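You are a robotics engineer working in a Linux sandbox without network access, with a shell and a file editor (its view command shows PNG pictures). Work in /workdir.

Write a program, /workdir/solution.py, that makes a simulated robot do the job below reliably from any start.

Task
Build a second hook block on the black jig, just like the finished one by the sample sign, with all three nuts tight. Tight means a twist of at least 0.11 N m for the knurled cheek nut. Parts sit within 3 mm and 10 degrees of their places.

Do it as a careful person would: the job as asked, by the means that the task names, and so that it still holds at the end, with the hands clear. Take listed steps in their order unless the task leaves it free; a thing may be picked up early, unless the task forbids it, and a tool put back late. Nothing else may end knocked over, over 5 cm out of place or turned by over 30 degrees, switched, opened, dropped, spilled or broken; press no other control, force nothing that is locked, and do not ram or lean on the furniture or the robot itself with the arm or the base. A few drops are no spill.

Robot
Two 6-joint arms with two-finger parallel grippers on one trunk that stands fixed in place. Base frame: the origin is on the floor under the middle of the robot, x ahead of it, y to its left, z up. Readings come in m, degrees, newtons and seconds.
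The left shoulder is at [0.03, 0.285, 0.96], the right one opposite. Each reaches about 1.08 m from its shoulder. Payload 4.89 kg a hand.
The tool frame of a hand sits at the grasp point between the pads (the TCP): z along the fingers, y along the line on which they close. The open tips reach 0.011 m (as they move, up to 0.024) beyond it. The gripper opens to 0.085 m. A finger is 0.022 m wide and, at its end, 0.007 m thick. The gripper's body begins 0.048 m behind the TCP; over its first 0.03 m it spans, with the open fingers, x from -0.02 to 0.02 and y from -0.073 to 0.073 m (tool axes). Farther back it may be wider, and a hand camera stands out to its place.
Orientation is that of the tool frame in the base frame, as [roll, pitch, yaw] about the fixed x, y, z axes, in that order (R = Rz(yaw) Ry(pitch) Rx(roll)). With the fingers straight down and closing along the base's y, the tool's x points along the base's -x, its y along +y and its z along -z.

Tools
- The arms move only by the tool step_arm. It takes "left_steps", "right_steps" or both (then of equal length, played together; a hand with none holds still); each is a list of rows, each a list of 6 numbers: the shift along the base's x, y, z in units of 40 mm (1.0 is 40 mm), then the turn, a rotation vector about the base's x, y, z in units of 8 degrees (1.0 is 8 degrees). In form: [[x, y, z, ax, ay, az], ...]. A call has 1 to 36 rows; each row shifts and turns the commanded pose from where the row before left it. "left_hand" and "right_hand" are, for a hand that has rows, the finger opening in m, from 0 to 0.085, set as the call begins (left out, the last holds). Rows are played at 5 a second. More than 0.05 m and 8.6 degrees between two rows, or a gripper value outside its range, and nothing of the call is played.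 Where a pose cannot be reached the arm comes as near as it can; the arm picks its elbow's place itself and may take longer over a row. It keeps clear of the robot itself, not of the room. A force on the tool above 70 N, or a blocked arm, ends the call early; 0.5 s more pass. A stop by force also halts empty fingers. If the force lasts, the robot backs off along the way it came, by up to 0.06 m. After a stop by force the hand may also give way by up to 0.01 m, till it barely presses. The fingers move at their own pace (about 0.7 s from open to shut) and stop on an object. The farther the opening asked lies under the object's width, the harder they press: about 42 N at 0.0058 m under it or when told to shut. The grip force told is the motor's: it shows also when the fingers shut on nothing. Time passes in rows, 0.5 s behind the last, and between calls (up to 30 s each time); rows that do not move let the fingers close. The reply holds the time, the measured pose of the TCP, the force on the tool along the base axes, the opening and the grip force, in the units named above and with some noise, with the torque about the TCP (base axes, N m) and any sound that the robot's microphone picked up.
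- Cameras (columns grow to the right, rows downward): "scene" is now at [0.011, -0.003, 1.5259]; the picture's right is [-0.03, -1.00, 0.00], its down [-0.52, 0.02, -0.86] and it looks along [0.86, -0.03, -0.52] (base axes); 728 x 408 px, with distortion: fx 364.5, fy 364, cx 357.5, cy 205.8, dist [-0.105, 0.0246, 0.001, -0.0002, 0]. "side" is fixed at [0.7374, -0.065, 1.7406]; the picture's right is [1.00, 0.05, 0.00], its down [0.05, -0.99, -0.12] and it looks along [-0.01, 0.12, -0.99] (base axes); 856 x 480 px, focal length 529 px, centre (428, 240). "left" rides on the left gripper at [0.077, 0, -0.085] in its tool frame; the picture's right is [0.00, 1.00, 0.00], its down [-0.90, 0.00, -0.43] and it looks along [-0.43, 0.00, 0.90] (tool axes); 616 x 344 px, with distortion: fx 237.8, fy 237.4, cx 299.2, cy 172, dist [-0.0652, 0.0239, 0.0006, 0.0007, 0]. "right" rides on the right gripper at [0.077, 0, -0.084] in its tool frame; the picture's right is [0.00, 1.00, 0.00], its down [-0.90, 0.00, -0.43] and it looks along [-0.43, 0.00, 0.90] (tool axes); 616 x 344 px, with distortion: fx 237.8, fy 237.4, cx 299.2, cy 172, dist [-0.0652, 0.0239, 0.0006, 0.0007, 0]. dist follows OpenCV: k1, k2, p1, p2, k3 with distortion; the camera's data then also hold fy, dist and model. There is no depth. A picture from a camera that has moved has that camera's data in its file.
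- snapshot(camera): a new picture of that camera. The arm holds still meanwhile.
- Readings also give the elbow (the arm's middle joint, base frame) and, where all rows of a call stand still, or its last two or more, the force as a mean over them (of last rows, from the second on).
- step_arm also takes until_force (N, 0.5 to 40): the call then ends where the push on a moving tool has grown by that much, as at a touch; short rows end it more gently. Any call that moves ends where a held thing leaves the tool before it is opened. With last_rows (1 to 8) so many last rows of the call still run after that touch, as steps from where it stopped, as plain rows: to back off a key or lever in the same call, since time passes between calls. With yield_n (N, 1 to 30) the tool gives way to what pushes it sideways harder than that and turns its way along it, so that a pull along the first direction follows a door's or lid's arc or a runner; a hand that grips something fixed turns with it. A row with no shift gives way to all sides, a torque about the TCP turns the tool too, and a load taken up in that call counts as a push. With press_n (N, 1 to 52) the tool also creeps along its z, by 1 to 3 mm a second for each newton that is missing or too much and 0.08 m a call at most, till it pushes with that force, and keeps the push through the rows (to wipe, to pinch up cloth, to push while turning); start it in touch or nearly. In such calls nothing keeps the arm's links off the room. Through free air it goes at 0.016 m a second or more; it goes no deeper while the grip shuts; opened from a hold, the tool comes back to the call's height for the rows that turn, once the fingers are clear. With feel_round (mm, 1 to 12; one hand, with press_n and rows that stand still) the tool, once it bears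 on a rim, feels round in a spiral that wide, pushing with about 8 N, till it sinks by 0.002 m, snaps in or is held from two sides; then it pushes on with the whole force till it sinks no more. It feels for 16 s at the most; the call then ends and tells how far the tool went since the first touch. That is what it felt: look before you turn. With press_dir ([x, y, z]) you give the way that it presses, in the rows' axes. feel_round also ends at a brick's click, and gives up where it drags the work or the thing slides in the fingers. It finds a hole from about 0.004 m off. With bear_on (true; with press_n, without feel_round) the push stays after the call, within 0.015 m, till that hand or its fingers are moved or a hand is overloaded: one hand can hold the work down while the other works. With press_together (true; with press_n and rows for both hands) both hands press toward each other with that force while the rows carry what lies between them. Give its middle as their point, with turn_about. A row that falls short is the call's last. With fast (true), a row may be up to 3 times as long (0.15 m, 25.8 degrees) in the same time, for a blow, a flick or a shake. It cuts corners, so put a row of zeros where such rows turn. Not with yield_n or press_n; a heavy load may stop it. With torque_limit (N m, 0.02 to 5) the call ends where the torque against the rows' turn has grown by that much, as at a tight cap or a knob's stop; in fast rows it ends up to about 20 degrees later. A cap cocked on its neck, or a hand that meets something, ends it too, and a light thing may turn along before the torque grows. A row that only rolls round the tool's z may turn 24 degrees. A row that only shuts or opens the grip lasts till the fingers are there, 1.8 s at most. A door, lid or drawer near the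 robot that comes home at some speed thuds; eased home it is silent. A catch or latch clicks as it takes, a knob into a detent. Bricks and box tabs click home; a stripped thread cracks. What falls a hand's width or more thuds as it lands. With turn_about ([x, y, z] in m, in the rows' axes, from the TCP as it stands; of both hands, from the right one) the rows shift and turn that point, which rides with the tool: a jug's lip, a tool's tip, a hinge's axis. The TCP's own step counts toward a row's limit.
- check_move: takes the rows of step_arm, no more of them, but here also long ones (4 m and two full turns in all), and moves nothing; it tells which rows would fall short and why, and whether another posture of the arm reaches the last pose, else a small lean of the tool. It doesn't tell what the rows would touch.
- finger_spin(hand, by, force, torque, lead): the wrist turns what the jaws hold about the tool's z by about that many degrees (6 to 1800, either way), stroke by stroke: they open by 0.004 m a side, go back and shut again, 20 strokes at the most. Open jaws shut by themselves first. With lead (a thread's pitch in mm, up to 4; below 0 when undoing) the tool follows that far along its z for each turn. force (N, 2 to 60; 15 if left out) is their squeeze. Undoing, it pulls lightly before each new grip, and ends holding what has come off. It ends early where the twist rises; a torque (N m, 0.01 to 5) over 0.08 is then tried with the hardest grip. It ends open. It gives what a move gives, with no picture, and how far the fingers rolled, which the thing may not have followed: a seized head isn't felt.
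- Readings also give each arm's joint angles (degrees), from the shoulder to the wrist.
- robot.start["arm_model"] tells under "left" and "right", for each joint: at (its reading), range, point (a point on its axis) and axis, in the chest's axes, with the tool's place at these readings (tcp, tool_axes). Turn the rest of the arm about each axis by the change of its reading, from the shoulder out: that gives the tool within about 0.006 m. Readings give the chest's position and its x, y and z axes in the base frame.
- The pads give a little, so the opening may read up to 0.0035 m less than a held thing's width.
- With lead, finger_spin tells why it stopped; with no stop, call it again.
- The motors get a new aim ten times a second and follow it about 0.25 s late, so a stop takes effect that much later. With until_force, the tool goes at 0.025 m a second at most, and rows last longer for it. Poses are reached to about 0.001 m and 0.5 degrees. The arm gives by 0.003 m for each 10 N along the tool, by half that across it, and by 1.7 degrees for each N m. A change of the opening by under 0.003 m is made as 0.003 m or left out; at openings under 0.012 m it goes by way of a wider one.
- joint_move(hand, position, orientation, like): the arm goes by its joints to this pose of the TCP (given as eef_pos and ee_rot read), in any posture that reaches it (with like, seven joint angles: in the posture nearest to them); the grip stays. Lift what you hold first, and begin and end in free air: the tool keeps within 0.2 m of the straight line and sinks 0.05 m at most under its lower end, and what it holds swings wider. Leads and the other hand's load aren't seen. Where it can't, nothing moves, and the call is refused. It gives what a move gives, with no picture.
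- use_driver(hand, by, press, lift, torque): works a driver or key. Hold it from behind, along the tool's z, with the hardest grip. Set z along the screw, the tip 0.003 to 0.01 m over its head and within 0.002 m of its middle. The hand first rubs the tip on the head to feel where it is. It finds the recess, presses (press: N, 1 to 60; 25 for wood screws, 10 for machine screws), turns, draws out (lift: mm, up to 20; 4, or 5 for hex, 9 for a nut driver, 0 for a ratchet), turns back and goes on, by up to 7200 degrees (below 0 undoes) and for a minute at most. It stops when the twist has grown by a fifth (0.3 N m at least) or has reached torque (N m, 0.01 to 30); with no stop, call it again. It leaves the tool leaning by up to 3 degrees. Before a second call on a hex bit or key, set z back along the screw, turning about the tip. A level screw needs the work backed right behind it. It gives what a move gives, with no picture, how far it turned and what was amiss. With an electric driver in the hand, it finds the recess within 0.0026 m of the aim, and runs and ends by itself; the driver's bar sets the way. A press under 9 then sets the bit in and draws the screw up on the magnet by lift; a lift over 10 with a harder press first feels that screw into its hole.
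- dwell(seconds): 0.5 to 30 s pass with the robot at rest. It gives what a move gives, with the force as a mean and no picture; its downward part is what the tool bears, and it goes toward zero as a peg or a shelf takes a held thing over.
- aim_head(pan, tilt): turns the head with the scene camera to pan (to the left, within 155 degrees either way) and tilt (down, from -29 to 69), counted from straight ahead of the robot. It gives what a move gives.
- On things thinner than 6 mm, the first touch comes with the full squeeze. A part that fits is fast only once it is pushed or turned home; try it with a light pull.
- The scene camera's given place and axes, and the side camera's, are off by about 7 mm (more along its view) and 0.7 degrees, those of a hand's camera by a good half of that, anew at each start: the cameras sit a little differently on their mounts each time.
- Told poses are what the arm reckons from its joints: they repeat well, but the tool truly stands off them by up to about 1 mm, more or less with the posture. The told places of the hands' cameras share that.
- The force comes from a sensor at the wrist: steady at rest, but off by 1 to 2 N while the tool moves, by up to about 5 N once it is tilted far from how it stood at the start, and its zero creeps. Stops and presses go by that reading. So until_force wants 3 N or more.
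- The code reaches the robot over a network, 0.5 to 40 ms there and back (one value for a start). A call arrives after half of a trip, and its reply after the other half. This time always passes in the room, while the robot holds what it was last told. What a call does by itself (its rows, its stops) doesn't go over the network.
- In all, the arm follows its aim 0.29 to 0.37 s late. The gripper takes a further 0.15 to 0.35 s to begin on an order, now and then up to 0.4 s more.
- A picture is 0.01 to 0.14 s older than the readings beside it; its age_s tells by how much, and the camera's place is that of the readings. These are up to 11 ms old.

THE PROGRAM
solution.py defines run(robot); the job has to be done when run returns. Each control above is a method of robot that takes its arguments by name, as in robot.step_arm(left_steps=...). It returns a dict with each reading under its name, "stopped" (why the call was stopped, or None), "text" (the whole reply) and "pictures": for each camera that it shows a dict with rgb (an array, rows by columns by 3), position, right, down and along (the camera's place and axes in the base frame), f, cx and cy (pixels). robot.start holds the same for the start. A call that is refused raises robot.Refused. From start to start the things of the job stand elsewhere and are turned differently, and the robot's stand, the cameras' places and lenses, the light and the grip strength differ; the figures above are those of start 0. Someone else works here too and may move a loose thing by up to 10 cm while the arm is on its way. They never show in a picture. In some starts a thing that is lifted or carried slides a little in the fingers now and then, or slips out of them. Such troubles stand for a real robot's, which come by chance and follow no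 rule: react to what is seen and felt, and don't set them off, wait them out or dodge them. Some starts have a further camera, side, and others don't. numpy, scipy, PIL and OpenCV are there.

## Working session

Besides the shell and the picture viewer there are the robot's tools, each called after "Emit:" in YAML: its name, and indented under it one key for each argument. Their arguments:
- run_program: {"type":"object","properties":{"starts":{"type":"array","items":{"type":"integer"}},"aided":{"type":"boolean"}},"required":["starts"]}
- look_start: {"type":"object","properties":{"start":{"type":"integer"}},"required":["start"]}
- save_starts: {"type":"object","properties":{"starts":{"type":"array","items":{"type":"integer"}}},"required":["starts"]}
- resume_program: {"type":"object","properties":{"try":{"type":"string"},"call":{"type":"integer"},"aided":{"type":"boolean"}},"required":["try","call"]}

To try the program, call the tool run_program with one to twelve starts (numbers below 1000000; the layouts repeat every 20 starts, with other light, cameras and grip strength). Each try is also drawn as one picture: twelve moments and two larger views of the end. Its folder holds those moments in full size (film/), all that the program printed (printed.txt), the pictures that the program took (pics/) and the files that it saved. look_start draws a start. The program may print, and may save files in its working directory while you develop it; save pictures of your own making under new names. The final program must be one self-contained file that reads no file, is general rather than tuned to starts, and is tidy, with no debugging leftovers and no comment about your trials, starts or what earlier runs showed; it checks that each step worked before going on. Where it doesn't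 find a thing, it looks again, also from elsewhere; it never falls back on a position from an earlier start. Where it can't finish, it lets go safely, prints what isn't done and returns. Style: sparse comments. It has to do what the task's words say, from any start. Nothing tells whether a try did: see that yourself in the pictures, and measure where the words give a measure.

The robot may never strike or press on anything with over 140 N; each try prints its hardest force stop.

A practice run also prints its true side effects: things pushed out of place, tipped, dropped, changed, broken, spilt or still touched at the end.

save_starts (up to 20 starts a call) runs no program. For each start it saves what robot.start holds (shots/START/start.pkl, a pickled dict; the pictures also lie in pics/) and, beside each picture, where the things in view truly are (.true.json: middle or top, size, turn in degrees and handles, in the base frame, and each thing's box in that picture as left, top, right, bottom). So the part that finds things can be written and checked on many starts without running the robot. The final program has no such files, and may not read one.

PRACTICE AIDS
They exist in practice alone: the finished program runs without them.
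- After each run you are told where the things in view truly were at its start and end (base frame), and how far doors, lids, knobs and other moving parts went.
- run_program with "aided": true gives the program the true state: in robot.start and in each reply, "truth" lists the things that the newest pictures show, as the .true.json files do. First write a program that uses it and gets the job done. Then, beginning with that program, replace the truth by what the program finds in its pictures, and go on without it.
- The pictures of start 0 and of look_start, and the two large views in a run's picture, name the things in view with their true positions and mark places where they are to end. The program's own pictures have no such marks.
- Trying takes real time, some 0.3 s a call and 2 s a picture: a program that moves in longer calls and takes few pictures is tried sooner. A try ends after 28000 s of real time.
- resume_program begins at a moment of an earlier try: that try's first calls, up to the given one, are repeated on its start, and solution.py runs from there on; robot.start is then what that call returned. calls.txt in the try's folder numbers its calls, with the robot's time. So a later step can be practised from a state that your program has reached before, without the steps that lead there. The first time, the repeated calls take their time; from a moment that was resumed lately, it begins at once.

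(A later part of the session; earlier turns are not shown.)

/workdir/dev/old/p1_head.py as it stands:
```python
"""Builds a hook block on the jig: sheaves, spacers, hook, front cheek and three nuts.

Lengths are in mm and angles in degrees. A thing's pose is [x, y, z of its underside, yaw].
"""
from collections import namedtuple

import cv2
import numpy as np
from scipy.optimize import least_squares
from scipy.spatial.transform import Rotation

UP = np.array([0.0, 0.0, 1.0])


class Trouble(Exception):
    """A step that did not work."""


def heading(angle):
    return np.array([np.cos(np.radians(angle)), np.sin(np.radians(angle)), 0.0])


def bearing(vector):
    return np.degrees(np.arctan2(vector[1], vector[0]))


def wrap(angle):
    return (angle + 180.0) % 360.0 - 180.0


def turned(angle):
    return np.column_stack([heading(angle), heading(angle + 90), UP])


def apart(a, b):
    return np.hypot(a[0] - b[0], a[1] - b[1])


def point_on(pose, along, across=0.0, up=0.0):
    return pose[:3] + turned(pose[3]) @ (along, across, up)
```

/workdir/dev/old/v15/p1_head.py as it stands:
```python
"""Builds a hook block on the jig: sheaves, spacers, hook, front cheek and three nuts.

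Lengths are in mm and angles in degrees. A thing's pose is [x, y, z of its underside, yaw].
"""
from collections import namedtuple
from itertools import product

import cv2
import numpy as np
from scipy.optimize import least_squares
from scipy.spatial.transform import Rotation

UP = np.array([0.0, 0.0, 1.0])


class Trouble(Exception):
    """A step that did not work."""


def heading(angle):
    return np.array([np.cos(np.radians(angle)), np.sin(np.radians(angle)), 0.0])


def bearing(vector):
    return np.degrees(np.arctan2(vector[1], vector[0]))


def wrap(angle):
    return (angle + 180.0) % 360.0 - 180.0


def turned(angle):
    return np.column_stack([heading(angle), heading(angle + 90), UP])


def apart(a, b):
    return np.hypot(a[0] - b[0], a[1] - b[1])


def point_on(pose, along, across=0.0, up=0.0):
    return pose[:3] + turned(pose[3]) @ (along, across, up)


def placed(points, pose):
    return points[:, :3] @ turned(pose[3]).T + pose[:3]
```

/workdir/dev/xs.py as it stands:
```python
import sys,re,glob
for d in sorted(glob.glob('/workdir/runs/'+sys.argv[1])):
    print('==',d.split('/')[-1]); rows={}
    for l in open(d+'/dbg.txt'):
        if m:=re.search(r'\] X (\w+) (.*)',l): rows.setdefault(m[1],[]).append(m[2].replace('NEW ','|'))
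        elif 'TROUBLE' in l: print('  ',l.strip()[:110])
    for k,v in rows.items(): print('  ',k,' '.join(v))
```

```bash
cd /workdir; ls dev dev/old; wc -l dev/p*.py; cat dev/final.py; cat dev/build.sh 2>/dev/null || cat build.sh
```

```text
dev:
base.py
build.sh
calls.py
cfg.py
ex1.py
ex2.py
ex3.py
ex4.py
ex5.py
exbear.py
exdrop.py
exflat.py
exflip.py
exflip1.py
exhard.py
exjig.py
exlog.py
exnew.py
exorder.py
exprobe.py
exprobe2.py
exprof.py
extight.py
extip.py
exundo.py
exundo2.py
final.py
geo.py
lg.py
mkresume.py
mont.py
off.py
old
p1_head.py
p2_shapes.py
p3_vision.py
p4_arm.py
p5_plan.py
p6_job.py
presses.py
prof.py
puts.py
rec.py
replay.py
resume.py
tight.py
undo.py
xs.py

dev/old:
dev045.py
dev047.py
final_a.py
p1_head.py
p2_shapes.py
p3_vision.py
p4_arm.py
p5_plan.py
p6_job.py
v15
v16
v19
v25
v31
va
   57 dev/p1_head.py
  132 dev/p2_shapes.py
  309 dev/p3_vision.py
  199 dev/p4_arm.py
  139 dev/p5_plan.py
  878 dev/p6_job.py
   17 dev/presses.py
   15 dev/prof.py
   14 dev/puts.py
 1760 total
import re,ast
s=''.join(open(f'/workdir/dev/{p}.py').read() for p in ('p1_head','p2_shapes','p3_vision','p4_arm','p5_plan','p6_job'))
s='\n'.join(l for l in s.split('\n') if 'dbg(' not in l and not l.endswith('# dbg')).replace(' and SPIN','')
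s=re.sub(r'\n{4,}','\n\n\n',s).rstrip()+'\n'
open('/workdir/solution.py','w').write(s)
t=ast.parse(s)
for i,l in enumerate(s.split('\n'),1):
    if len(l)>120: print('long',i,len(l),l.strip()[:60])
words=re.findall(r'[A-Za-z_]\w*',s)
from collections import Counter
c=Counter(words)
for n in ast.walk(t):
    if isinstance(n,(ast.FunctionDef,ast.ClassDef)) and c[n.name]<2 and n.name not in('run',): print('unused',n.name)
    if isinstance(n,ast.FunctionDef):
        st={x.id for x in ast.walk(n) if isinstance(x,ast.Name) and isinstance(x.ctx,ast.Store)}|{a.arg for a in n.args.args}
        ld={x.id for x in ast.walk(n) if isinstance(x,ast.Name) and isinstance(x.ctx,ast.Load)}
        if st-ld-{'_','self'}: print('unused in',n.name,st-ld-{'_','self'})
for n in t.body:
    if isinstance(n,ast.Assign):
        for x in ast.walk(n):
            if isinstance(x,ast.Name) and isinstance(x.ctx,ast.Store) and c[x.id]<2: print('unused',x.id)
attrs=Counter(x.attr for x in ast.walk(t) if isinstance(x,ast.Attribute) and isinstance(x.ctx,ast.Load))
for x in ast.walk(t):
    if isinstance(x,ast.Attribute) and isinstance(x.ctx,ast.Store) and not attrs[x.attr]: print('unused attr',x.attr)
print(len(s.split('\n')),'lines')
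#!/bin/bash
cd /workdir/dev; cat p1_head.py p2_shapes.py p3_vision.py p4_arm.py "$@" rec.py > ../solution.py
```

```bash
cd /workdir; cat dev/p6_job.py
```

```text
# ---------------------------------------------------------------- the job

ATTEMPTS = 10
OVERVIEWS = ((700, 0), (560, 0), (820, -200), (820, 200), (600, -300), (600, 300))
TOURS = ((0, 0, 115), (45, 25, 130), (-45, -25, 130))
CARRYING = 18.0  # a row's length with a part in the fingers
SEATED = 1.5  # a nut no higher than this over its seat may already bear on the cheek
CAUGHT = 2.5  # a nut that its thread has caught begins higher than this
SNUG, TIGHT, FIRM = 0.07, 0.11, 0.16  # a nut's twist in N m: it bears on the cheek; it is tight; it is aimed at


class Thing:
    """A loose part; raised is its height over the bench, tilt the pitch and roll of one that is not level."""

    def __init__(self, kind, pose, raised, tilt, blocked):
        self.kind, self.pose = kind, np.array(pose, float)
        self.raised, self.tilt, self.blocked = raised, np.array(tilt), blocked

    @property
    def is_low(self):
        """So low an edge is only caught by the corners of leaning fingers that stand on the bench."""
        return self.raised + self.kind.grip < -1

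    def penalty(self, yaw):
        """Grips near one at which the fingers met something are avoided."""
        handle = point_on(self.pose, self.kind.handle)
        return sum(30 * np.cos(np.radians(yaw - other)) ** 2
                   for place, other in self.blocked if apart(place, handle) < 10)


class Hold:
    """A part in the fingers, and the place it was taken from."""

    def __init__(self, arm, kind, pose, lean):
        self.arm, self.kind, self.origin, self.lean = arm, kind, pose.copy(), lean
        self.offset = (pose[:3] - arm.tcp) @ arm.axes
        self.twist = pose[3] - arm.yaw
        self.seen = self.offset

    def pose(self):
        return np.r_[self.arm.tcp + self.arm.axes @ self.offset, self.arm.yaw + self.twist]

    def hand_at(self, pose, up=0.0):
        """TCP, yaw and lean that bring the part to up over pose."""
        yaw = pose[3] - self.twist
        return pose[:3] + up * UP - tool_axes(yaw, self.lean) @ self.offset, yaw, self.lean


class Tightening:
    """A hand's work on the nut whose seat is at centre."""

    def __init__(self, stroke, centre):
        self.arm, self.lean, self.first, self.last = stroke
        self.centre, self.radius = centre, overhang(self.lean)
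        self.yaws, self.idle = np.linspace(self.last, self.first, 3), []

    def on_top(self, yaw):
        height = NUT_HEIGHT + finger_drop(12, self.lean)
        return self.centre + height * UP + corner_offset(self.lean) * heading(yaw)

    def round_it(self, yaw):
        return gripping(NUT, np.r_[self.centre, 0], yaw, self.lean) + 1.2 * UP

    def tare(self):
        """Reads the wrist's torque in free air along the stroke."""
        for yaw in self.yaws:
            self.arm.move(self.on_top(yaw) + 13 * UP, yaw, self.lean, stride=20, opening=12)
            self.idle.append(self.arm.twist(self.centre, 5))
        dbg('idle', np.array(self.idle) * 10)

    def twist(self):
        idle = np.interp(self.arm.yaw, self.yaws, self.idle)
        twist = self.arm.twist(self.centre) - idle
        return self.arm.twist(self.centre, 3) - idle if twist > TIGHT else twist

    def touch(self):
        """Sets the finger tips on the nut; gives its height over its seat."""
        arm, tcp = self.arm, self.on_top(self.first) + 9 * UP
        arm.move(tcp + 4 * UP, self.first, self.lean, stride=20, opening=12)
        arm.move(tcp, self.first, self.lean, stride=4, until_force=5)
        arm.home_in(tcp, self.first, self.lean)
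        arm.sink(14, 4, 1)
        dbg('nut top', arm.lowest - self.centre[2] - NUT_HEIGHT, arm.tcp - tcp, arm.reading('wrist_force'))
        return arm.lowest - self.centre[2] - NUT_HEIGHT

    def enclose(self):
        """Brings the open fingers down round the nut, at the start of the stroke."""
        arm, tcp = self.arm, self.round_it(self.first)
        arm.move(tcp + 20 * UP, self.first, self.lean, opening=NUT.width + 8)
        arm.move(tcp, self.first, self.lean, stride=4, until_force=5)
        arm.home_in(tcp, self.first, self.lean)

    def grip(self):
        self.arm.jaws(NUT.width - 8)
        if not self.arm.holds(NUT):
            raise Trouble("the nut is not between the fingers")

    def spin(self, gap):
        """Runs the nut down between the fingers till they slip on it; gives the twist reached."""
        arm, felt = self.arm, [0.0]
        free = 360 * max(gap - SEATED, 0) / PITCH

        def turning():
            return felt[-1] < FIRM and sum(twist > SNUG for twist in felt) < 20 and free > -1200

        self.enclose()
        while turning():
            arm.orbit(self.first - arm.yaw, self.radius)
            arm.home_in(self.round_it(self.first), self.first, self.lean)
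            self.grip()
            while turning() and arm.yaw > self.last + 4:
                step = min(max(free, 5 if max(felt[-3:]) > SNUG else 12), arm.yaw - self.last)
                arm.orbit(-step, self.radius)
                free -= step
                felt.append(self.twist())
                dbg('spin', round(step), felt[-1] * 10, arm.width, arm.reading('grip_force'), arm.reading('wrist_force'), arm.tcp - self.round_it(arm.yaw))
            arm.jaws(NUT.width + 8)
        arm.move(arm.tcp + 20 * UP)
        return max(felt[-20:])

    def clamp(self):
        """Turns the nut on a little while the finger tips beside it press the cheek down."""
        arm = self.arm
        way = -UP - 0.2 * heading(bearing(self.centre - arm.foot))  # a pressing hand gives outward
        way = (way / np.linalg.norm(way)).tolist()
        self.enclose()
        arm.sink(5, 3, 1)
        self.grip()
        with suppress(Slipped):
            arm.orbit(-35, self.radius, press_n=40, press_dir=way)
            dbg('clamp', arm.width, arm.reading('wrist_force'), arm.tcp - self.round_it(arm.yaw))
            arm.play([STILL] * 5, press_n=15, press_dir=way)
        dbg('eased', arm.width, arm.reading('wrist_force'), arm.tcp - self.round_it(arm.yaw))
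        with suppress(Slipped):
            arm.jaws(NUT.width + 8)
        arm.lift_off(self.on_top(self.first)[2] + 3)

    def prove(self):
        """Tries the nut in a plain grip with as much twist as that allows; gives the twist if it stands it, else 0."""
        arm = self.arm
        self.enclose()
        for _ in range(2):
            self.grip()
            twist = float(np.clip(arm.reading("grip_force") / 200, TIGHT, 0.13))
            stood = arm.orbit(-18, self.radius, 3, torque_limit=twist)
            dbg('prove', twist * 10, stood, arm.reading('grip_force'), arm.yaw - self.first)
            arm.jaws(NUT.width + 8)
            if stood:
                return twist
        return 0.0


class Job:
    def __init__(self, robot):
        self.rig = Rig(robot)
        self.jig = self.site = self.sample = self.rest = self.active = self.hold = self.offered = None
        self.loose, self.done, self.first_views = [], [], []
        self.known, self.tried, self.blocked, self.touches = [], [], [], []
        self.twists, self.counted, self.surveys, self.stale, self.relaid = {}, set(), 0, True, False

    # ------------------------------------------------------------ what is where

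    @property
    def bench(self):
        return self.jig[2] - JIG_HEIGHT

    @property
    def safe_height(self):
        return self.jig[2] + PIN_TIP + 10

    def seat_pose(self, seat):
        return np.r_[point_on(self.jig, seat.along, up=seat.height), self.jig[3]]

    def things(self, kind):
        return [thing for thing in self.loose if thing.kind is kind]

    def wanted(self, kind):
        return sum(seat.kind is kind and seat not in self.done for seat in SEATS)

    def blocks(self, without=None):
        blocks = placed_blocks(JIG_BLOCKS, self.jig)
        for known, pose in ((SAMPLE.blocks, self.sample), (REST_BLOCKS, self.rest)):
            if pose is not None:
                blocks += placed_blocks(known, pose)
        for seat in self.done:
            blocks += placed_blocks(seat.kind.blocks, self.seat_pose(seat))
        for thing in self.loose:
            if thing is not without:
                blocks += placed_blocks(thing.kind.blocks, thing.pose)
        return blocks

    def free_spots(self, margin, blocks):
        """Places on the bench, amid the things seen so far, that have margin of room round them."""
        hull = cv2.convexHull(np.float32([self.jig[:2], self.sample[:2], *self.known]))
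        spots = [np.r_[point_on(self.jig, along, across, -JIG_HEIGHT), 0]
                 for along in range(-250, 251, 20) for across in range(-160, 41, 20)]
        spots = [spot for spot in spots if room_at(spot, blocks) > margin
                 and cv2.pointPolygonTest(hull, (float(spot[0]), float(spot[1])), True) > 0]
        if not spots:
            raise Trouble("no free spot of the bench was seen")
        return spots

    def handy_spots(self, margin, blocks):
        """The free spots, those that both arms reach best first."""
        spots = self.free_spots(margin, blocks)
        return sorted(spots, key=lambda spot: max(apart(spot, arm.foot) for arm in self.rig.arms))

    def outline(self):
        """The jig's edges as seen from above, with the parts that are on it."""
        lines = JIG.lines
        for seat in self.done:
            cover = placed_blocks(seat.kind.blocks, np.array([seat.along, 0, seat.height, 0]))
            lines = np.vstack([lines[gaps(lines, cover) >= 0],
                               shifted(seat.kind.shape, seat.along, seat.height).lines])
        return shape([lines])

    def screens(self, over=0.0):
        """Drums for the parts on the jig that stand higher than over and hide what is behind them."""
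        drums = [(seat.along + along + x, 0, radius + 0.5, seat.height + (7 if radius > 12 and top > 8 else 0),
                  seat.height + top) for seat in self.done for along, length, _, radius, top in seat.kind.blocks
                 for x in np.linspace(-length, length, int(length / 4) + 1)]
        return np.array([drum for drum in drums if drum[4] > over]).reshape(-1, 5)

    # ------------------------------------------------------------ getting about

    def rise(self, arm):
        if self.jig is not None and arm.lowest < self.safe_height - 6:
            arm.move(arm.tcp + (self.safe_height - arm.lowest) * UP, stride=20)

    def park(self, arm):
        self.rise(arm)
        arm.move(np.array([430.0, 380 * arm.side, 1020]), 180, 0)

    def travel(self, arm, tcp, yaw, lean, opening=None):
        if self.active is not arm:
            self.park(self.rig.left if arm is self.rig.right else self.rig.right)
            self.active = arm
        self.rise(arm)
        arm.move(arm.drawn_in(tcp, yaw, lean), yaw, lean, CARRYING if self.hold else 40, opening=opening)

    def nearest_arm(self, point):
        return min(self.rig.arms, key=lambda arm: apart(arm.foot, point))

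    def look_down(self, arm, point, height, yaw, lean=0, opening=None, back=70.0):
        """A picture from over point, with the TCP at that height and the fingers out of the way."""
        slant = np.radians(lean)
        back = (back - (height - point[2]) * np.sin(slant)) / np.cos(slant)
        self.travel(arm, np.r_[point[:2], height] - back * heading(yaw), yaw, lean, opening)
        return arm.look()

    def look_from(self, point, turn, opening=85):
        arm = self.nearest_arm(point)
        self.jig[2] = arm.bench + JIG_HEIGHT
        return self.look_down(arm, point, self.jig[2] + 75, arm.swing(point) + 180 + turn, 0, opening, 50)

    # ------------------------------------------------------------ finding

    def find_jig(self):
        model = self.outline()
        height, doubt = (775.0, 50) if self.sample is None else (self.jig[2], 0)
        for spot in OVERVIEWS:
            arm = self.nearest_arm(spot)
            self.travel(arm, np.r_[spot, 1020.0], 180, 0, opening=85)
            view = arm.look()
            if self.sample is not None:
                view.mask(placed(SAMPLE_SHAPE.lines, self.sample))
            rough = best_of(matches(view, model, view.ahead(z), 330, np.arange(0, 360, 4.0), 2.5)[0]
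                            for z in around(height, doubt, 25))
            sight = (rough.pose[:3] - view.eye) / (rough.pose[2] - view.eye[2])
            match = best_of(matches(view, model, rough.pose[:3] + up * sight, 8, around(rough.pose[3], 4), 1.2)[0]
                            for up in around(0, 0.72 * doubt, 6))
            dbg('find_jig', rough.pose, rough.support, match.pose, match.support)
            if match.support > 0.48:
                self.jig = match.pose
                return
        raise Trouble("the jig was not found")

    def calibrate(self, arm):
        """Looks at the bare jig from several sides to learn how the hand's camera really sits."""
        views, poses = [], []
        for turn, lean, ahead in ((0, 15, 10), (-70, 0, 20), (0, 0, 60), (70, 0, 20), (0, 0, 0)):
            yaw = arm.swing(self.jig) + 180 + turn
            self.travel(arm, self.jig[:3] - ahead * heading(yaw) + 80 * UP, yaw, lean, opening=85)
            arm.mount = np.zeros(6)
            view = arm.look()
            rough = best_of(matches(view, JIG, self.jig + (0, 0, dz, 0), 25, around(self.jig[3], 3), 1.0)[0]
                            for dz in around(0, 15, 5))
            found = fit([view], JIG, rough.pose, (0, 1, 2, 3), (4, 3, 2, 1.25))
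            dbg('cal', rough.pose, rough.support, found.pose, found.support)
            if found.support > 0.5:
                views.append(view)
                poses.append(found.pose)
        if len(views) < 4 or np.ptp(poses, axis=0)[:2].max() > 20:
            raise Trouble("the jig is not where it was seen")
        arm.mount, self.jig = fit_mount(views, poses)
        arm.bench, arm.sightings = self.bench, (views, poses)
        dbg('seen mount', arm.name, arm.mount, self.jig)

    def prepare(self):
        self.find_jig()
        for arm in self.rig.arms:
            if arm.bench is None:
                self.calibrate(arm)

    def feel_bench(self, arm):
        """Touches a free spot of the bench, which settles the camera's place along the fingers."""
        if self.stale:
            self.survey()
        spot = min(self.free_spots(36, self.blocks()), key=lambda spot: (
            any(apart(spot, touch) <= 30 for touch in self.touches),
            apart(spot, self.jig) + 10 * max(0, arm.posture(spot[:3] + 90 * UP, 180)[0] - 770)))
        yaw, tcp = arm.swing(spot) + 180, np.r_[spot[:2], arm.bench + finger_reach(20)]
        self.travel(arm, tcp + (self.safe_height - self.bench) * UP, yaw, 0, opening=20)
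        arm.move(tcp + 7 * UP, stride=5, until_force=5)
        touched = arm.sink(16, 3, 1)
        known = abs(arm.lowest - arm.bench) < 2 or any(abs(arm.lowest - touch[2]) < 1 for touch in self.touches)
        self.touches.append(np.r_[spot[:2], arm.lowest])
        if not (touched and known):
< truncated lines 319-576 >
...travel(arm, tcp + (self.safe_height - self.bench) * UP, yaw, first, kind.width + 2 * FINGER_PLAY)
        arm.move(tcp + 4 * UP, yaw, first, stride=4, until_force=5)
        arm.home_in(tcp + 4 * UP, yaw, first)
        if arm.sink(4, 3, 1):
            arm.move(arm.tcp + UP)
        arm.jaws(kind.width - 8)
        dbg('cradled', arm.width, arm.lowest - arm.bench, arm.tcp - tcp); arm.look()  # dbg
        if not arm.holds(kind):
            raise Trouble(f"the {kind.name} is not gripped well")
        arm.move(tcp + lift * UP, stride=15)
        tcp = cradling(kind, goal, yaw, lean)
        for up in sorted({lift, 10}, reverse=True):
            arm.move(tcp + up * UP, yaw, lean, stride=CARRYING)
        arm.sink(30, 3, 1)
        dbg('leaned', arm.width, arm.lowest - arm.bench); arm.look()  # dbg
        arm.jaws(kind.width + 9)
        self.rise(arm)

    def right(self, kind, pose, lie):
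        """Leans a tipped wheel over till it falls flat; one that is hemmed in is first brought out by its faces."""
        dbg('=== right', kind.name, pose)
        hindered = sum(apart(pose, place) < 5 for place in self.tried) % 2
        self.tried.append(pose[:2].copy())
        arms, blocks, lift = self.rig.arms, self.blocks(), self.safe_height - self.bench
        across = kind._replace(grip=-kind.width / 5)
        way = best_righting(arms, across, pose, blocks, lift)
        if (hindered or not way) and lie.tilt == 90:
            goal = np.r_[self.handy_spots(40, blocks)[0][:2], pose[2:]]
            depths = [kind.width / 4] + [across.grip] * (not hindered)
            grips = [kind._replace(width=2 * lie.shape.drums[0, 4], grip=depth) for depth in depths]
            if retrieval := best_retrieval(arms, grips, pose, goal, blocks, lift):
                grasp, faces = retrieval
                self.move_wheel(faces, grasp, pose, goal, grasp.lean, lift)
                pose, way = goal, best_righting(arms, across, goal, blocks, lift)
        if not way:
            raise Trouble(f"the {kind.name} is out of reach")
        self.move_wheel(across, way[0], pose, pose, way[1], 10)

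    def check_hold(self, view):
        """Makes sure that the part has not slid in the fingers, and blanks it out of the view."""
        hold, arm, kind = self.hold, self.hold.arm, self.hold.kind
        held = fit([view], kind.shape, hold.pose(), freedom(kind))
        slide = np.linalg.norm((held.pose[:3] - arm.tcp) @ arm.axes - hold.seen)
        turn = held.pose[3] - hold.pose()[3]
        dbg('held', arm.width, (held.pose[:3] - arm.tcp) @ arm.axes - hold.seen, turn, held.support)
        if not arm.holds(kind) or held.support < 0.33 or slide > 2 or abs(turn) > 5:
            raise Trouble(f"the {kind.name} has slid in the fingers")
        hold.twist += turn
        lines = kind.shape.lines[:, :3] * (1.1, 1.1, 1)
        view.mask(placed(np.vstack([lines, lines * (1, 1, 0)]), held.pose))

    def put(self, seat, yaw):
        """Lowers the held part onto its pin; where it stops short, it tries a little aside."""
        hold, arm, kind = self.hold, self.hold.arm, seat.kind
        self.jig[2] = arm.bench + JIG_HEIGHT
        goal = np.r_[self.seat_pose(seat)[:3], yaw]
        tcp, hand_yaw, lean = hold.hand_at(goal, self.safe_height - goal[2])
        aside = 60 * heading(hand_yaw + 90) * (kind is CHEEK)
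        aside *= np.sign(aside @ (arm.foot - tcp))
        middle = np.r_[(goal[:2] + self.jig[:2]) / 2, self.jig[2] + STACK]
        view = self.look_down(arm, middle + aside, tcp[2], hand_yaw, lean, back=55)
        self.check_hold(view)
        if not self.see_jig(view):
            raise Trouble("the jig is not where it was seen")
        goal = np.r_[self.seat_pose(seat)[:3], yaw if kind.is_round else self.jig[3]]
        arm.move(*hold.hand_at(goal, self.safe_height - goal[2]), stride=CARRYING)
        # A nut stops on the thread's start; a part well down its pin slides the rest by itself.
        near = 7.3 if kind is NUT else 2.5 if seat.height else 6
        height, self.offered = PIN_TIP + 0.5 - seat.height, seat
        arm.move(*hold.hand_at(goal, height + 2), stride=4, until_force=5)
        for along, across in ((0, 0), (1, 0), (-1, 0), (0, 1), (0, -1), (2, 0), (-2, 0), (1, 1), (1, -1)):
            aim = goal + np.r_[1.1 * arm.axes[:2, :2] @ (along, across), 0, 0]
            arm.home_in(*hold.hand_at(aim, height + 2))
            dbg('over', along, across, (hold.pose()[:3] - goal[:3]) @ arm.axes, wrap(hold.pose()[3] - goal[3]))
            arm.sink(height + 4, 4, 1 if height < 15 else 2)
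            height = hold.pose()[2] - goal[2]
            if near < height < PIN_TIP - 4 - seat.height:
                dbg('firm from', height, arm.reading('wrist_force'))
                arm.sink(height + 3, 10, 1)
                height = hold.pose()[2] - goal[2]
            dbg('sunk', height, (hold.pose()[:3] - goal[:3]) @ arm.axes, arm.reading('wrist_force'))
            if height < near:
                break
            arm.move(arm.tcp + 2 * UP)
        else:
            raise Trouble(f"the {seat.name} does not go onto its pin")
        if seat.height == 0:
            arm.move(arm.tcp + 1.5 * UP)
        self.let_go()

    def install(self, seat):
        kind = seat.kind
        if self.stale or not self.things(kind):
            self.survey()
            if seat is self.offered and len(self.things(kind)) < self.wanted(kind) and self.is_seated(seat):
                return self.done.append(seat)
        if not self.things(kind) and kind.is_round:
            self.right(kind, *self.find_tipped(kind))
            self.survey()
        if not self.things(kind):
            raise Trouble(f"the {kind.name} was not found")

        def plan_for(thing):
            return best_transfer(self.rig.arms, thing, [self.seat_pose(seat)], kind.is_round,
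                                 self.blocks(thing), self.safe_height), thing

        # A part that has fallen onto something goes first, as it may be in the way.
        plan, thing = min(map(plan_for, self.things(kind)),
                          key=lambda pair: pair[0].cost - 10 * pair[1].raised if pair[0] else np.inf)
        far = apart(thing.pose, self.nearest_arm(thing.pose).foot) > 900
        if not plan or thing.tilt.any() or far and abs(plan.grasp.lean) > 24:
            plan, thing = plan_for(self.stage(thing))
        if not plan:
            raise Trouble(f"the {seat.name}'s place is out of reach")
        dbg('=== plan', seat.name, plan.cost, plan.grasp.arm.name, plan.grasp[1:], plan.goal[3] - thing.pose[3])
        self.pick(thing, plan.grasp)
        self.put(seat, plan.goal[3])
        if not self.is_seated(seat, plan.grasp.arm.look()):
            raise Trouble(f"the {seat.name} is not on its pin")
        self.done.append(seat)

    # ------------------------------------------------------------ finishing

    def hook_error(self):
        """How far the hook is swung away from the block's axis."""
        for turn in (0, 60, -60):
            view = self.look_from(point_on(self.jig, HOOK_PIN), turn)
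            if self.see_jig(view):
                pose = self.seat_pose(HOOK_SEAT)
                rough = matches(view, BOWL_SHAPE, pose, 1, around(pose[3], 60, 2))[0]
                found = fit([view], BOWL_SHAPE, np.r_[pose[:3], rough.pose[3]], (3,))
                dbg('hook', rough.support, found.pose[3] - pose[3], found.support)
                if found.support > 0.35 and view.shows(HOOK, found.pose):
                    return found.pose[3] - pose[3]
        raise Trouble("the hook can't be made out")

    def straighten_hook(self, slack):
        """Closes the fingers loosely on the hook's bowl, which swings it into line until its nut is tight."""
        error = self.hook_error()
        if abs(error) < slack:
            return
        bowl = HOOK._replace(width=30, grip=2)
        pose = np.r_[point_on(self.jig, HOOK_PIN + BOWL + 1, up=HOOK_SEAT.height), self.jig[3]]
        blocks = placed_blocks(CHEEK.blocks, self.seat_pose(CHEEK_SEAT))
        way = cheapest((pose_cost(arm, bowl, pose, yaw, lean, blocks, self.safe_height) + abs(lean), arm, yaw, lean)
                       for arm, yaw, lean in product(self.rig.arms, hand_yaws(bowl, pose), LEANS))
        if not way:
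            raise Trouble("the hook is out of reach")
        arm, yaw, lean = way
        tcp = gripping(bowl, pose, yaw, lean)
        opening = bowl.width + 10 + 2 * BOWL * abs(np.sin(np.radians(error)))
        self.travel(arm, tcp + (self.safe_height - pose[2]) * UP, yaw, lean, opening)
        arm.move(tcp, yaw, lean, stride=5, until_force=5)
        arm.home_in(tcp, yaw, lean)
        arm.jaws(bowl.width + 1)
        arm.jaws(bowl.width + 10)
        if abs(self.hook_error()) > max(slack, 5):
            raise Trouble("the hook is askew")

    def reach_nut(self, seat):
        """Chooses the hand for a nut and looks at the jig from over it."""
        blocks = [block for block in self.blocks() if apart(block, self.seat_pose(seat)) > 1 or block[5] > 12]
        stroke = best_stroke(self.rig.arms, self.seat_pose(seat), blocks, self.safe_height)
        if not stroke:
            raise Trouble(f"the {seat.name} is out of reach")
        arm, lean, first, last = stroke
        dbg('=== stroke', seat.name, arm.name, lean, first, last)
        self.jig[2] = arm.bench + JIG_HEIGHT
        view = self.look_down(arm, self.seat_pose(seat), self.jig[2] + 75, (first + last) / 2, lean, 12, 55)
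        if not self.see_jig(view):
            raise Trouble("the jig is not where it was seen")
        return Tightening(stroke, self.seat_pose(seat)[:3])

    def turn_over(self, arm, yaw, spot):
        """Stands the nut at spot on its rim, and with a new grip lays it on its other face."""
        self.known.append(spot[:2])
        flat = np.r_[spot[:2], arm.bench + NUT_HEIGHT / 2]
        upright = np.r_[spot[:2], arm.bench + NUT.width / 2]
        self.move_wheel(CORNERED_NUT, Grasp(arm, yaw, TURNOVER[0]), flat, upright, TURNOVER[1], 20)
        upright += 2.5 * heading(yaw)
        self.move_wheel(NUT._replace(grip=-4), Grasp(arm, yaw, -25), upright, upright, 25, 10)

    def take_off(self, seat, work):
        """Lifts a nut that lies upside down, and so misses the thread, off its pin and turns it over."""
        arm, blocks = work.arm, self.blocks()
        way = best_turnover(self.rig.arms, self.handy_spots(40, blocks)[:8], blocks, self.safe_height - self.bench)
        if not way:
            raise Trouble("there is no room to turn a nut over")
        spot = np.r_[way[2][:3], arm.swing(way[2]) + 180]
        work.enclose()
        work.grip()
        self.done.remove(seat)
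        self.hold = Hold(arm, NUT, np.r_[work.centre, arm.yaw], work.lean)
        self.hold.origin, self.offered = spot, None
        arm.move(arm.tcp + 16 * UP, stride=4)
        self.set_down(spot)
        self.turn_over(*way)

    def tighten(self, seat):
        """Runs a nut down its thread and turns it as far as the hand can."""
        work = self.reach_nut(seat)
        work.tare()
        gap = work.touch()
        if gap < -3:
            self.done.remove(seat)
            raise Trouble(f"the {seat.name} is not on its pin")
        if gap < CAUGHT and seat.name not in self.twists:
            self.take_off(seat, work)
            raise Trouble(f"the {seat.name} did not catch the thread")
        self.twists[seat.name] = 0.0
        twist = work.spin(gap)
        if work.touch() > SEATED:
            raise Trouble(f"the {seat.name} has not gone down")
        for _ in range(4 if twist < FIRM else 0):
            work.clamp()
        self.rise(work.arm)

    def complete(self, seat):
        if seat not in self.done:
            self.install(seat)
        if seat.kind is NUT and SPIN:
            self.tighten(seat)

    def prove(self, seat):
        twist = self.reach_nut(seat).prove()
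        self.rise(self.active)
        return twist

    def secure_nuts(self):
        """Tightening one nut can slacken another, so this goes round again till all three stand their twist."""
        slack = NUT_SEATS
        for _ in range(5):
            for seat in slack:
                self.insist(self.complete, seat)
            self.twists = {seat.name: self.insist(self.prove, seat) for seat in NUT_SEATS}
            slack = [seat for seat in NUT_SEATS if not self.twists[seat.name]]
            if not slack:
                return
        raise Trouble("a nut does not stand its twist")

    def recover(self):
        """Frees the hand, putting back what it holds, and looks at the jig anew."""
        self.stale = True
        if self.hold and self.hold.arm.holds(self.hold.kind):
            self.set_down(self.hold.origin)
        self.hold = None
        if self.active:
            if self.active.reading("grip_force") > 5:
                self.active.jaws(self.active.width + 9)
            self.rise(self.active)
        if all(arm.bench for arm in self.rig.arms):
            self.check_jig()

    def insist(self, step, *arguments, attempts=ATTEMPTS):
        for attempt in range(attempts):
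            try:
                if attempt:
                    self.recover()
                return step(*arguments)
            except Trouble as trouble:
                dbg('!!! TROUBLE', trouble, self.active.tcp, self.active.width)
                self.active.look()  # dbg
                if attempt == attempts - 1:
                    raise
                print("Trying again:", trouble)

    def build(self):
        self.insist(self.prepare)
        for arm in self.rig.arms:
            self.insist(self.feel_bench, arm)
        for seat in SEATS:
            if seat is NUT_SEATS[0]:
                with suppress(Trouble):  # the hook is judged at the end
                    self.insist(self.straighten_hook, 3.5, attempts=3)
            self.insist(self.complete, seat)
        self.secure_nuts()
        self.insist(self.straighten_hook, 7, attempts=2)

    def withdraw(self):
        try:
            if self.hold and self.hold.arm.holds(self.hold.kind):
                self.set_down(self.hold.origin)
        finally:
            if self.active:
                if self.active.reading("grip_force") > 5:
                    self.active.jaws(self.active.width + 9)
                self.park(self.active)


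def run(robot):
    job, faults = Job(robot), []
    for step in (job.build, job.withdraw):
        try:
            step()
        except Exception as fault:
            faults.append(str(fault))
            dbg(_tb.format_exc())
    left = [f"{seat.name} not fitted" for seat in SEATS if seat not in job.done]
    left += [f"{seat.name} not tight" for seat in job.done if seat.kind is NUT and not job.twists.get(seat.name)]
    if faults:
        print("Not finished:", "; ".join(faults + left))
    else:
        print("The hook block is built:", ", ".join(f"{nut} stands {twist:.2f} N m" for nut, twist in job.twists.items()))
```

```bash
cd /workdir; ls -d tries/04[5-7]* 2>/dev/null | head -30; ls; python3 dev/xs.py '047*' | head -150
```

```text
dev
pics
runs
shots
solution.py
start0
view
== 047_start101
   [551] !!! TROUBLE the wide end nut did not catch the thread [766.9, 46.5, 848.2] 28.7
   [584] !!! TROUBLE a part slipped from the fingers [769.2, 49.2, 849.8] 7.6
   [841] !!! TROUBLE the nut is not gripped well [836.6, 11.6, 790.4] 2.0
   way left 225 [769.65, 113.89, 759.79, 0.0]
   wheel [([2.0, -5.0, -0.0], 90)] [([7.0, -1.0, -5.0], 180)] [([2.0, -6.0, -0.0], 90)] [([6.0, -0.0, -5.0], 0)] [([5.0, 0.0, -5.0], 0)]
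   flipped [([-8.0, -6.0, 5.0], 180)]
   hook |r15 T4.44>0/03 S0.16>127/02 g0.1 |r15 g0.1 S0.17>131/02 g0.0 |r15 Pro0.13>130/02 |r15 UNDO 39N 8+@131 11+@131 13+@130 16+@130
   wide |l20 T-0.06>0/02 |l20 T5.12>0/02 S0.17>120/02 g0.0 |l20 g0.0 S0.17>125/02 g0.1 |l20 Pro0.13>124/02 |l20 UNDO 38N 8+@125 11+@125 13+@124 16+@122
   midd |r20 T5.05>0/02 S0.18>123/02 g-0.0 |r20 g0.1 S0.16>124/02 g-0.0 |r20 Pro0.13>123/02 |r20 UNDO 39N 8+@122 11+@120 13+@118 16-@106
== 047_start111
   hook |l0 T4.63>0/03 S0.11>33/00 g-0.1 C>63/00 C>89/00 C>116/00 C>131/00 |l0 g-0.3 S0.19>131/00 g-0.3 |l0 Pro0.13>130/00 |l0 UNDO 22N 8+@130 11+@130 13+@130 16-@129
   wide |l0 T5.45>0/00 S0.17>0/00 g0.7 |l0 g0.6 S0.17>0/00 g0.7 |l0 Pro0.13>0/00 |l0 UNDO 25N 8+@-2 11+@-4 13+@-7 16-@-18
   midd |l0 T5.23>0/00 S0.18>0/00 g0.7 |l0 g0.6 S0.16>0/00 g0.6 |l0 Pro0.12>-1/00 |l0 UNDO 25N 8+@-1 11+@0 13+@-2 16-@-12
== 047_start121
   [541] !!! TROUBLE the wide end nut did not catch the thread [767.6, 45.2, 849.7] 28.8
   way left 225 [768.51, 111.75, 760.19, 0.0]
   wheel [([2.0, 0.0, -1.0], 90)] [([5.0, -1.0, -6.0], 180)] [([2.0, -4.0, -1.0], 90)] [([6.0, 2.0, -6.0], 0)]
   flipped [([-6.0, -5.0, 5.0], 180)]
   hook |r15 T4.41>0/03 S0.19>127/02 g0.3 |r15 g0.3 S0.18>132/02 g0.1 |r15 Pro0.13>131/02 |r15 UNDO 36N 8+@132 11+@132 13+@132 16+@132
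   wide |l20 T0.07>0/02 |l20 T5.08>0/02 S0.18>122/02 g0.1 |l20 g0.1 S0.17>122/02 g-0.0 |l20 Pro0.13>120/02 |l20 UNDO 36N 8+@122 11+@122 13+@121 16+@121
   midd |r20 T5.36>0/02 S0.16>117/02 g0.2 |r20 g-0.0 S0.19>124/02 g0.1 |r20 Pro0.12>123/02 |r20 UNDO 35N 8+@124 11+@122 13+@119 16-@107
== 047_start204
   [123] !!! TROUBLE a part slipped from the fingers [843.8, 208.7, 837.6] 10.4
   hook |r0 T4.66>0/03 S0.14>121/02 g0.7 C>153/02 C>173/02 C>197/02 C>205/02 |r0 g0.3 S0.14>204/02 g0.5 C>218/02 C>234/02 C>240/02 C>242/02 |r0 Pro0.11>241/02 |r0 UNDO 18N 8+@241 11+@241 13+@241 16-@240
   wide |l0 T5.52>0/02 S0.15>114/02 g0.7 C>136/02 C>153/02 C>172/02 C>181/02 |l0 g0.4 S0.13>181/02 g0.5 C>189/02 C>195/02 C>199/02 C>202/02 |l0 Pro0.11>202/02 |l0 UNDO 18N 8+@202 11+@202 13-@201 16+@201
   midd |l0 T5.60>0/02 S0.10>121/02 g0.6 C>157/02 C>185/02 C>197/02 C>198/02 |l0 g0.6 S0.16>198/02 g0.2 |l0 Pro0.11>197/02 |l0 UNDO 18N 8+@197 11+@197 13+@196 16+@197
== 047_start206
   [364] !!! TROUBLE a part slipped from the fingers [629.7, -99.4, 847.0] 10.9
   hook |r0 T4.47>0/32 S0.17>129/02 g0.2 |r0 g0.3 S0.17>21/00 g-0.3 |r0 Pro0.13>20/00 |r0 UNDO 26N 8-@7 11-@-5 13-@-17 16-@-29
   wide |l0 T5.42>0/02 S0.17>126/02 g0.5 |l0 g0.1 S0.18>14/00 g-0.1 |l0 Pro0.13>13/00 |l0 UNDO 26N 8+@14 11+@13 13-@1 16-@-11
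   midd |r0 T5.35>0/02 S0.13>125/02 g0.3 C>157/02 C>192/02 C>223/02 C>248/01 |r0 g-0.1 S0.18>22/00 g-0.4 |r0 Pro0.13>20/00 |r0 UNDO 26N 8+@22 11+@22 13+@21 16+@20
== 047_start207
   [56] !!! TROUBLE the cream sheave has been moved [870.3, 384.9, 789.3] 44.8
   [266] !!! TROUBLE a part slipped from the fingers [588.5, 79.3, 845.5] 8.0
   [462] !!! TROUBLE a part slipped from the fingers [539.9, 61.1, 848.1] 11.6
   way left 150 [470.22, 28.74, 759.16, 0.0]
   wheel [([2.0, 3.0, 1.0], 90)] [([8.0, -2.0, -4.0], 180)]
   flipped [([-8.0, 7.0, 6.0], 180)]
   hook |l0 T4.68>0/22 S0.17>121/02 g0.6 |l0 g0.4 S0.17>126/02 g0.4 |l0 Pro0.13>126/02 |l0 UNDO 39N 8+@123 11+@121 13+@119 16-@107
   wide |l0 T0.30>0/02 |l0 T5.52>0/02 S0.18>121/02 g0.3 |l0 g0.3 S0.19>131/02 g0.4 |l0 Pro0.13>128/02 |l0 UNDO 39N 8+@128 11+@126 13+@123 16-@111
   midd |l0 T5.52>0/02 S0.18>122/02 g0.5 |l0 g0.3 S0.19>128/02 g0.2 |l0 Pro0.13>127/02 |l0 UNDO 39N 8+@128 11+@128 13+@128 16+@128
== 047_start213
   [57] !!! TROUBLE the cream sheave has been moved [853.4, 216.1, 790.3] 44.8
   hook |l0 T4.80>0/03 S0.11>33/00 g-0.1 C>66/00 C>88/00 C>113/00 C>120/00 |l0 g-0.2 S0.13>119/00 g-0.2 C>130/00 C>132/00 C>134/00 C>138/00 |l0 Pro0.12>138/00 |l0 UNDO 25N 8+@137 11+@137 13-@136 16+@137
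   wide |l0 T5.58>0/00 S0.16>0/00 g0.6 C>0/00 C>0/00 C>0/00 C>0/00 |l0 g0.7 S0.17>0/00 g0.7 |l0 Pro0.12>-1/00 |l0 UNDO 25N 8+@-1 11+@-1 13+@-1 16-@-2
   midd |l0 T5.60>0/00 S0.16>0/00 g0.7 C>0/00 C>0/00 C>0/00 C>0/00 |l0 g0.8 S0.19>0/00 g0.6 |l0 Pro0.12>-1/00 |l0 UNDO 25N 8+@-1 11+@-1 13+@-2 16-@-3
== 047_start236
   [641] !!! TROUBLE the middle nut does not go onto its pin [752.6, -66.9, 839.8] 19.9
   hook |r0 T4.56>0/03 S0.12>121/02 g0.4 C>148/02 C>170/02 C>179/02 C>190/02 |r0 g0.4 S0.12>189/02 g0.1 C>201/02 C>207/02 C>209/02 C>211/02 |r0 Pro0.11>210/02 |r0 UNDO 19N 8+@210 11+@209 13+@209 16-@208
   wide |l0 T5.69>0/02 S0.10>116/02 g0.6 C>146/02 C>158/02 C>167/02 C>182/02 |l0 g0.5 S0.16>183/02 g0.5 |l0 Pro0.11>183/02 |l0 UNDO 18N 8+@181 11+@181 13+@181 16-@181
   midd |l0 T5.61>0/02 S0.11>120/02 g0.5 C>151/02 C>180/02 C>187/02 C>189/02 |l0 g0.3 S0.13>189/02 g0.6 C>194/02 C>197/02 C>197/02 C>198/02 |l0 Pro0.11>198/02 |l0 UNDO 19N 8+@198 11+@197 13+@197 16-@196
== 047_start262
   hook |r0 T4.44>0/13 S0.17>129/02 g0.2 |r0 g0.2 S0.16>129/02 g0.2 |r0 Pro0.13>128/02 |r0 UNDO 36N 8+@127 11+@125 13+@122 16-@110
   wide |l0 T5.64>0/02 S0.16>120/02 g0.5 |l0 g0.6 S0.20>121/02 g0.6 |l0 Pro0.13>121/02 |l0 UNDO 36N 8+@121 11+@121 13+@121 16+@121
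   midd |l0 T5.56>0/02 S0.19>122/02 g0.6 |l0 g0.5 S0.19>125/02 g0.5 |l0 Pro0.13>124/02 |l0 UNDO 36N 8+@125 11+@125 13+@124 16+@125
```

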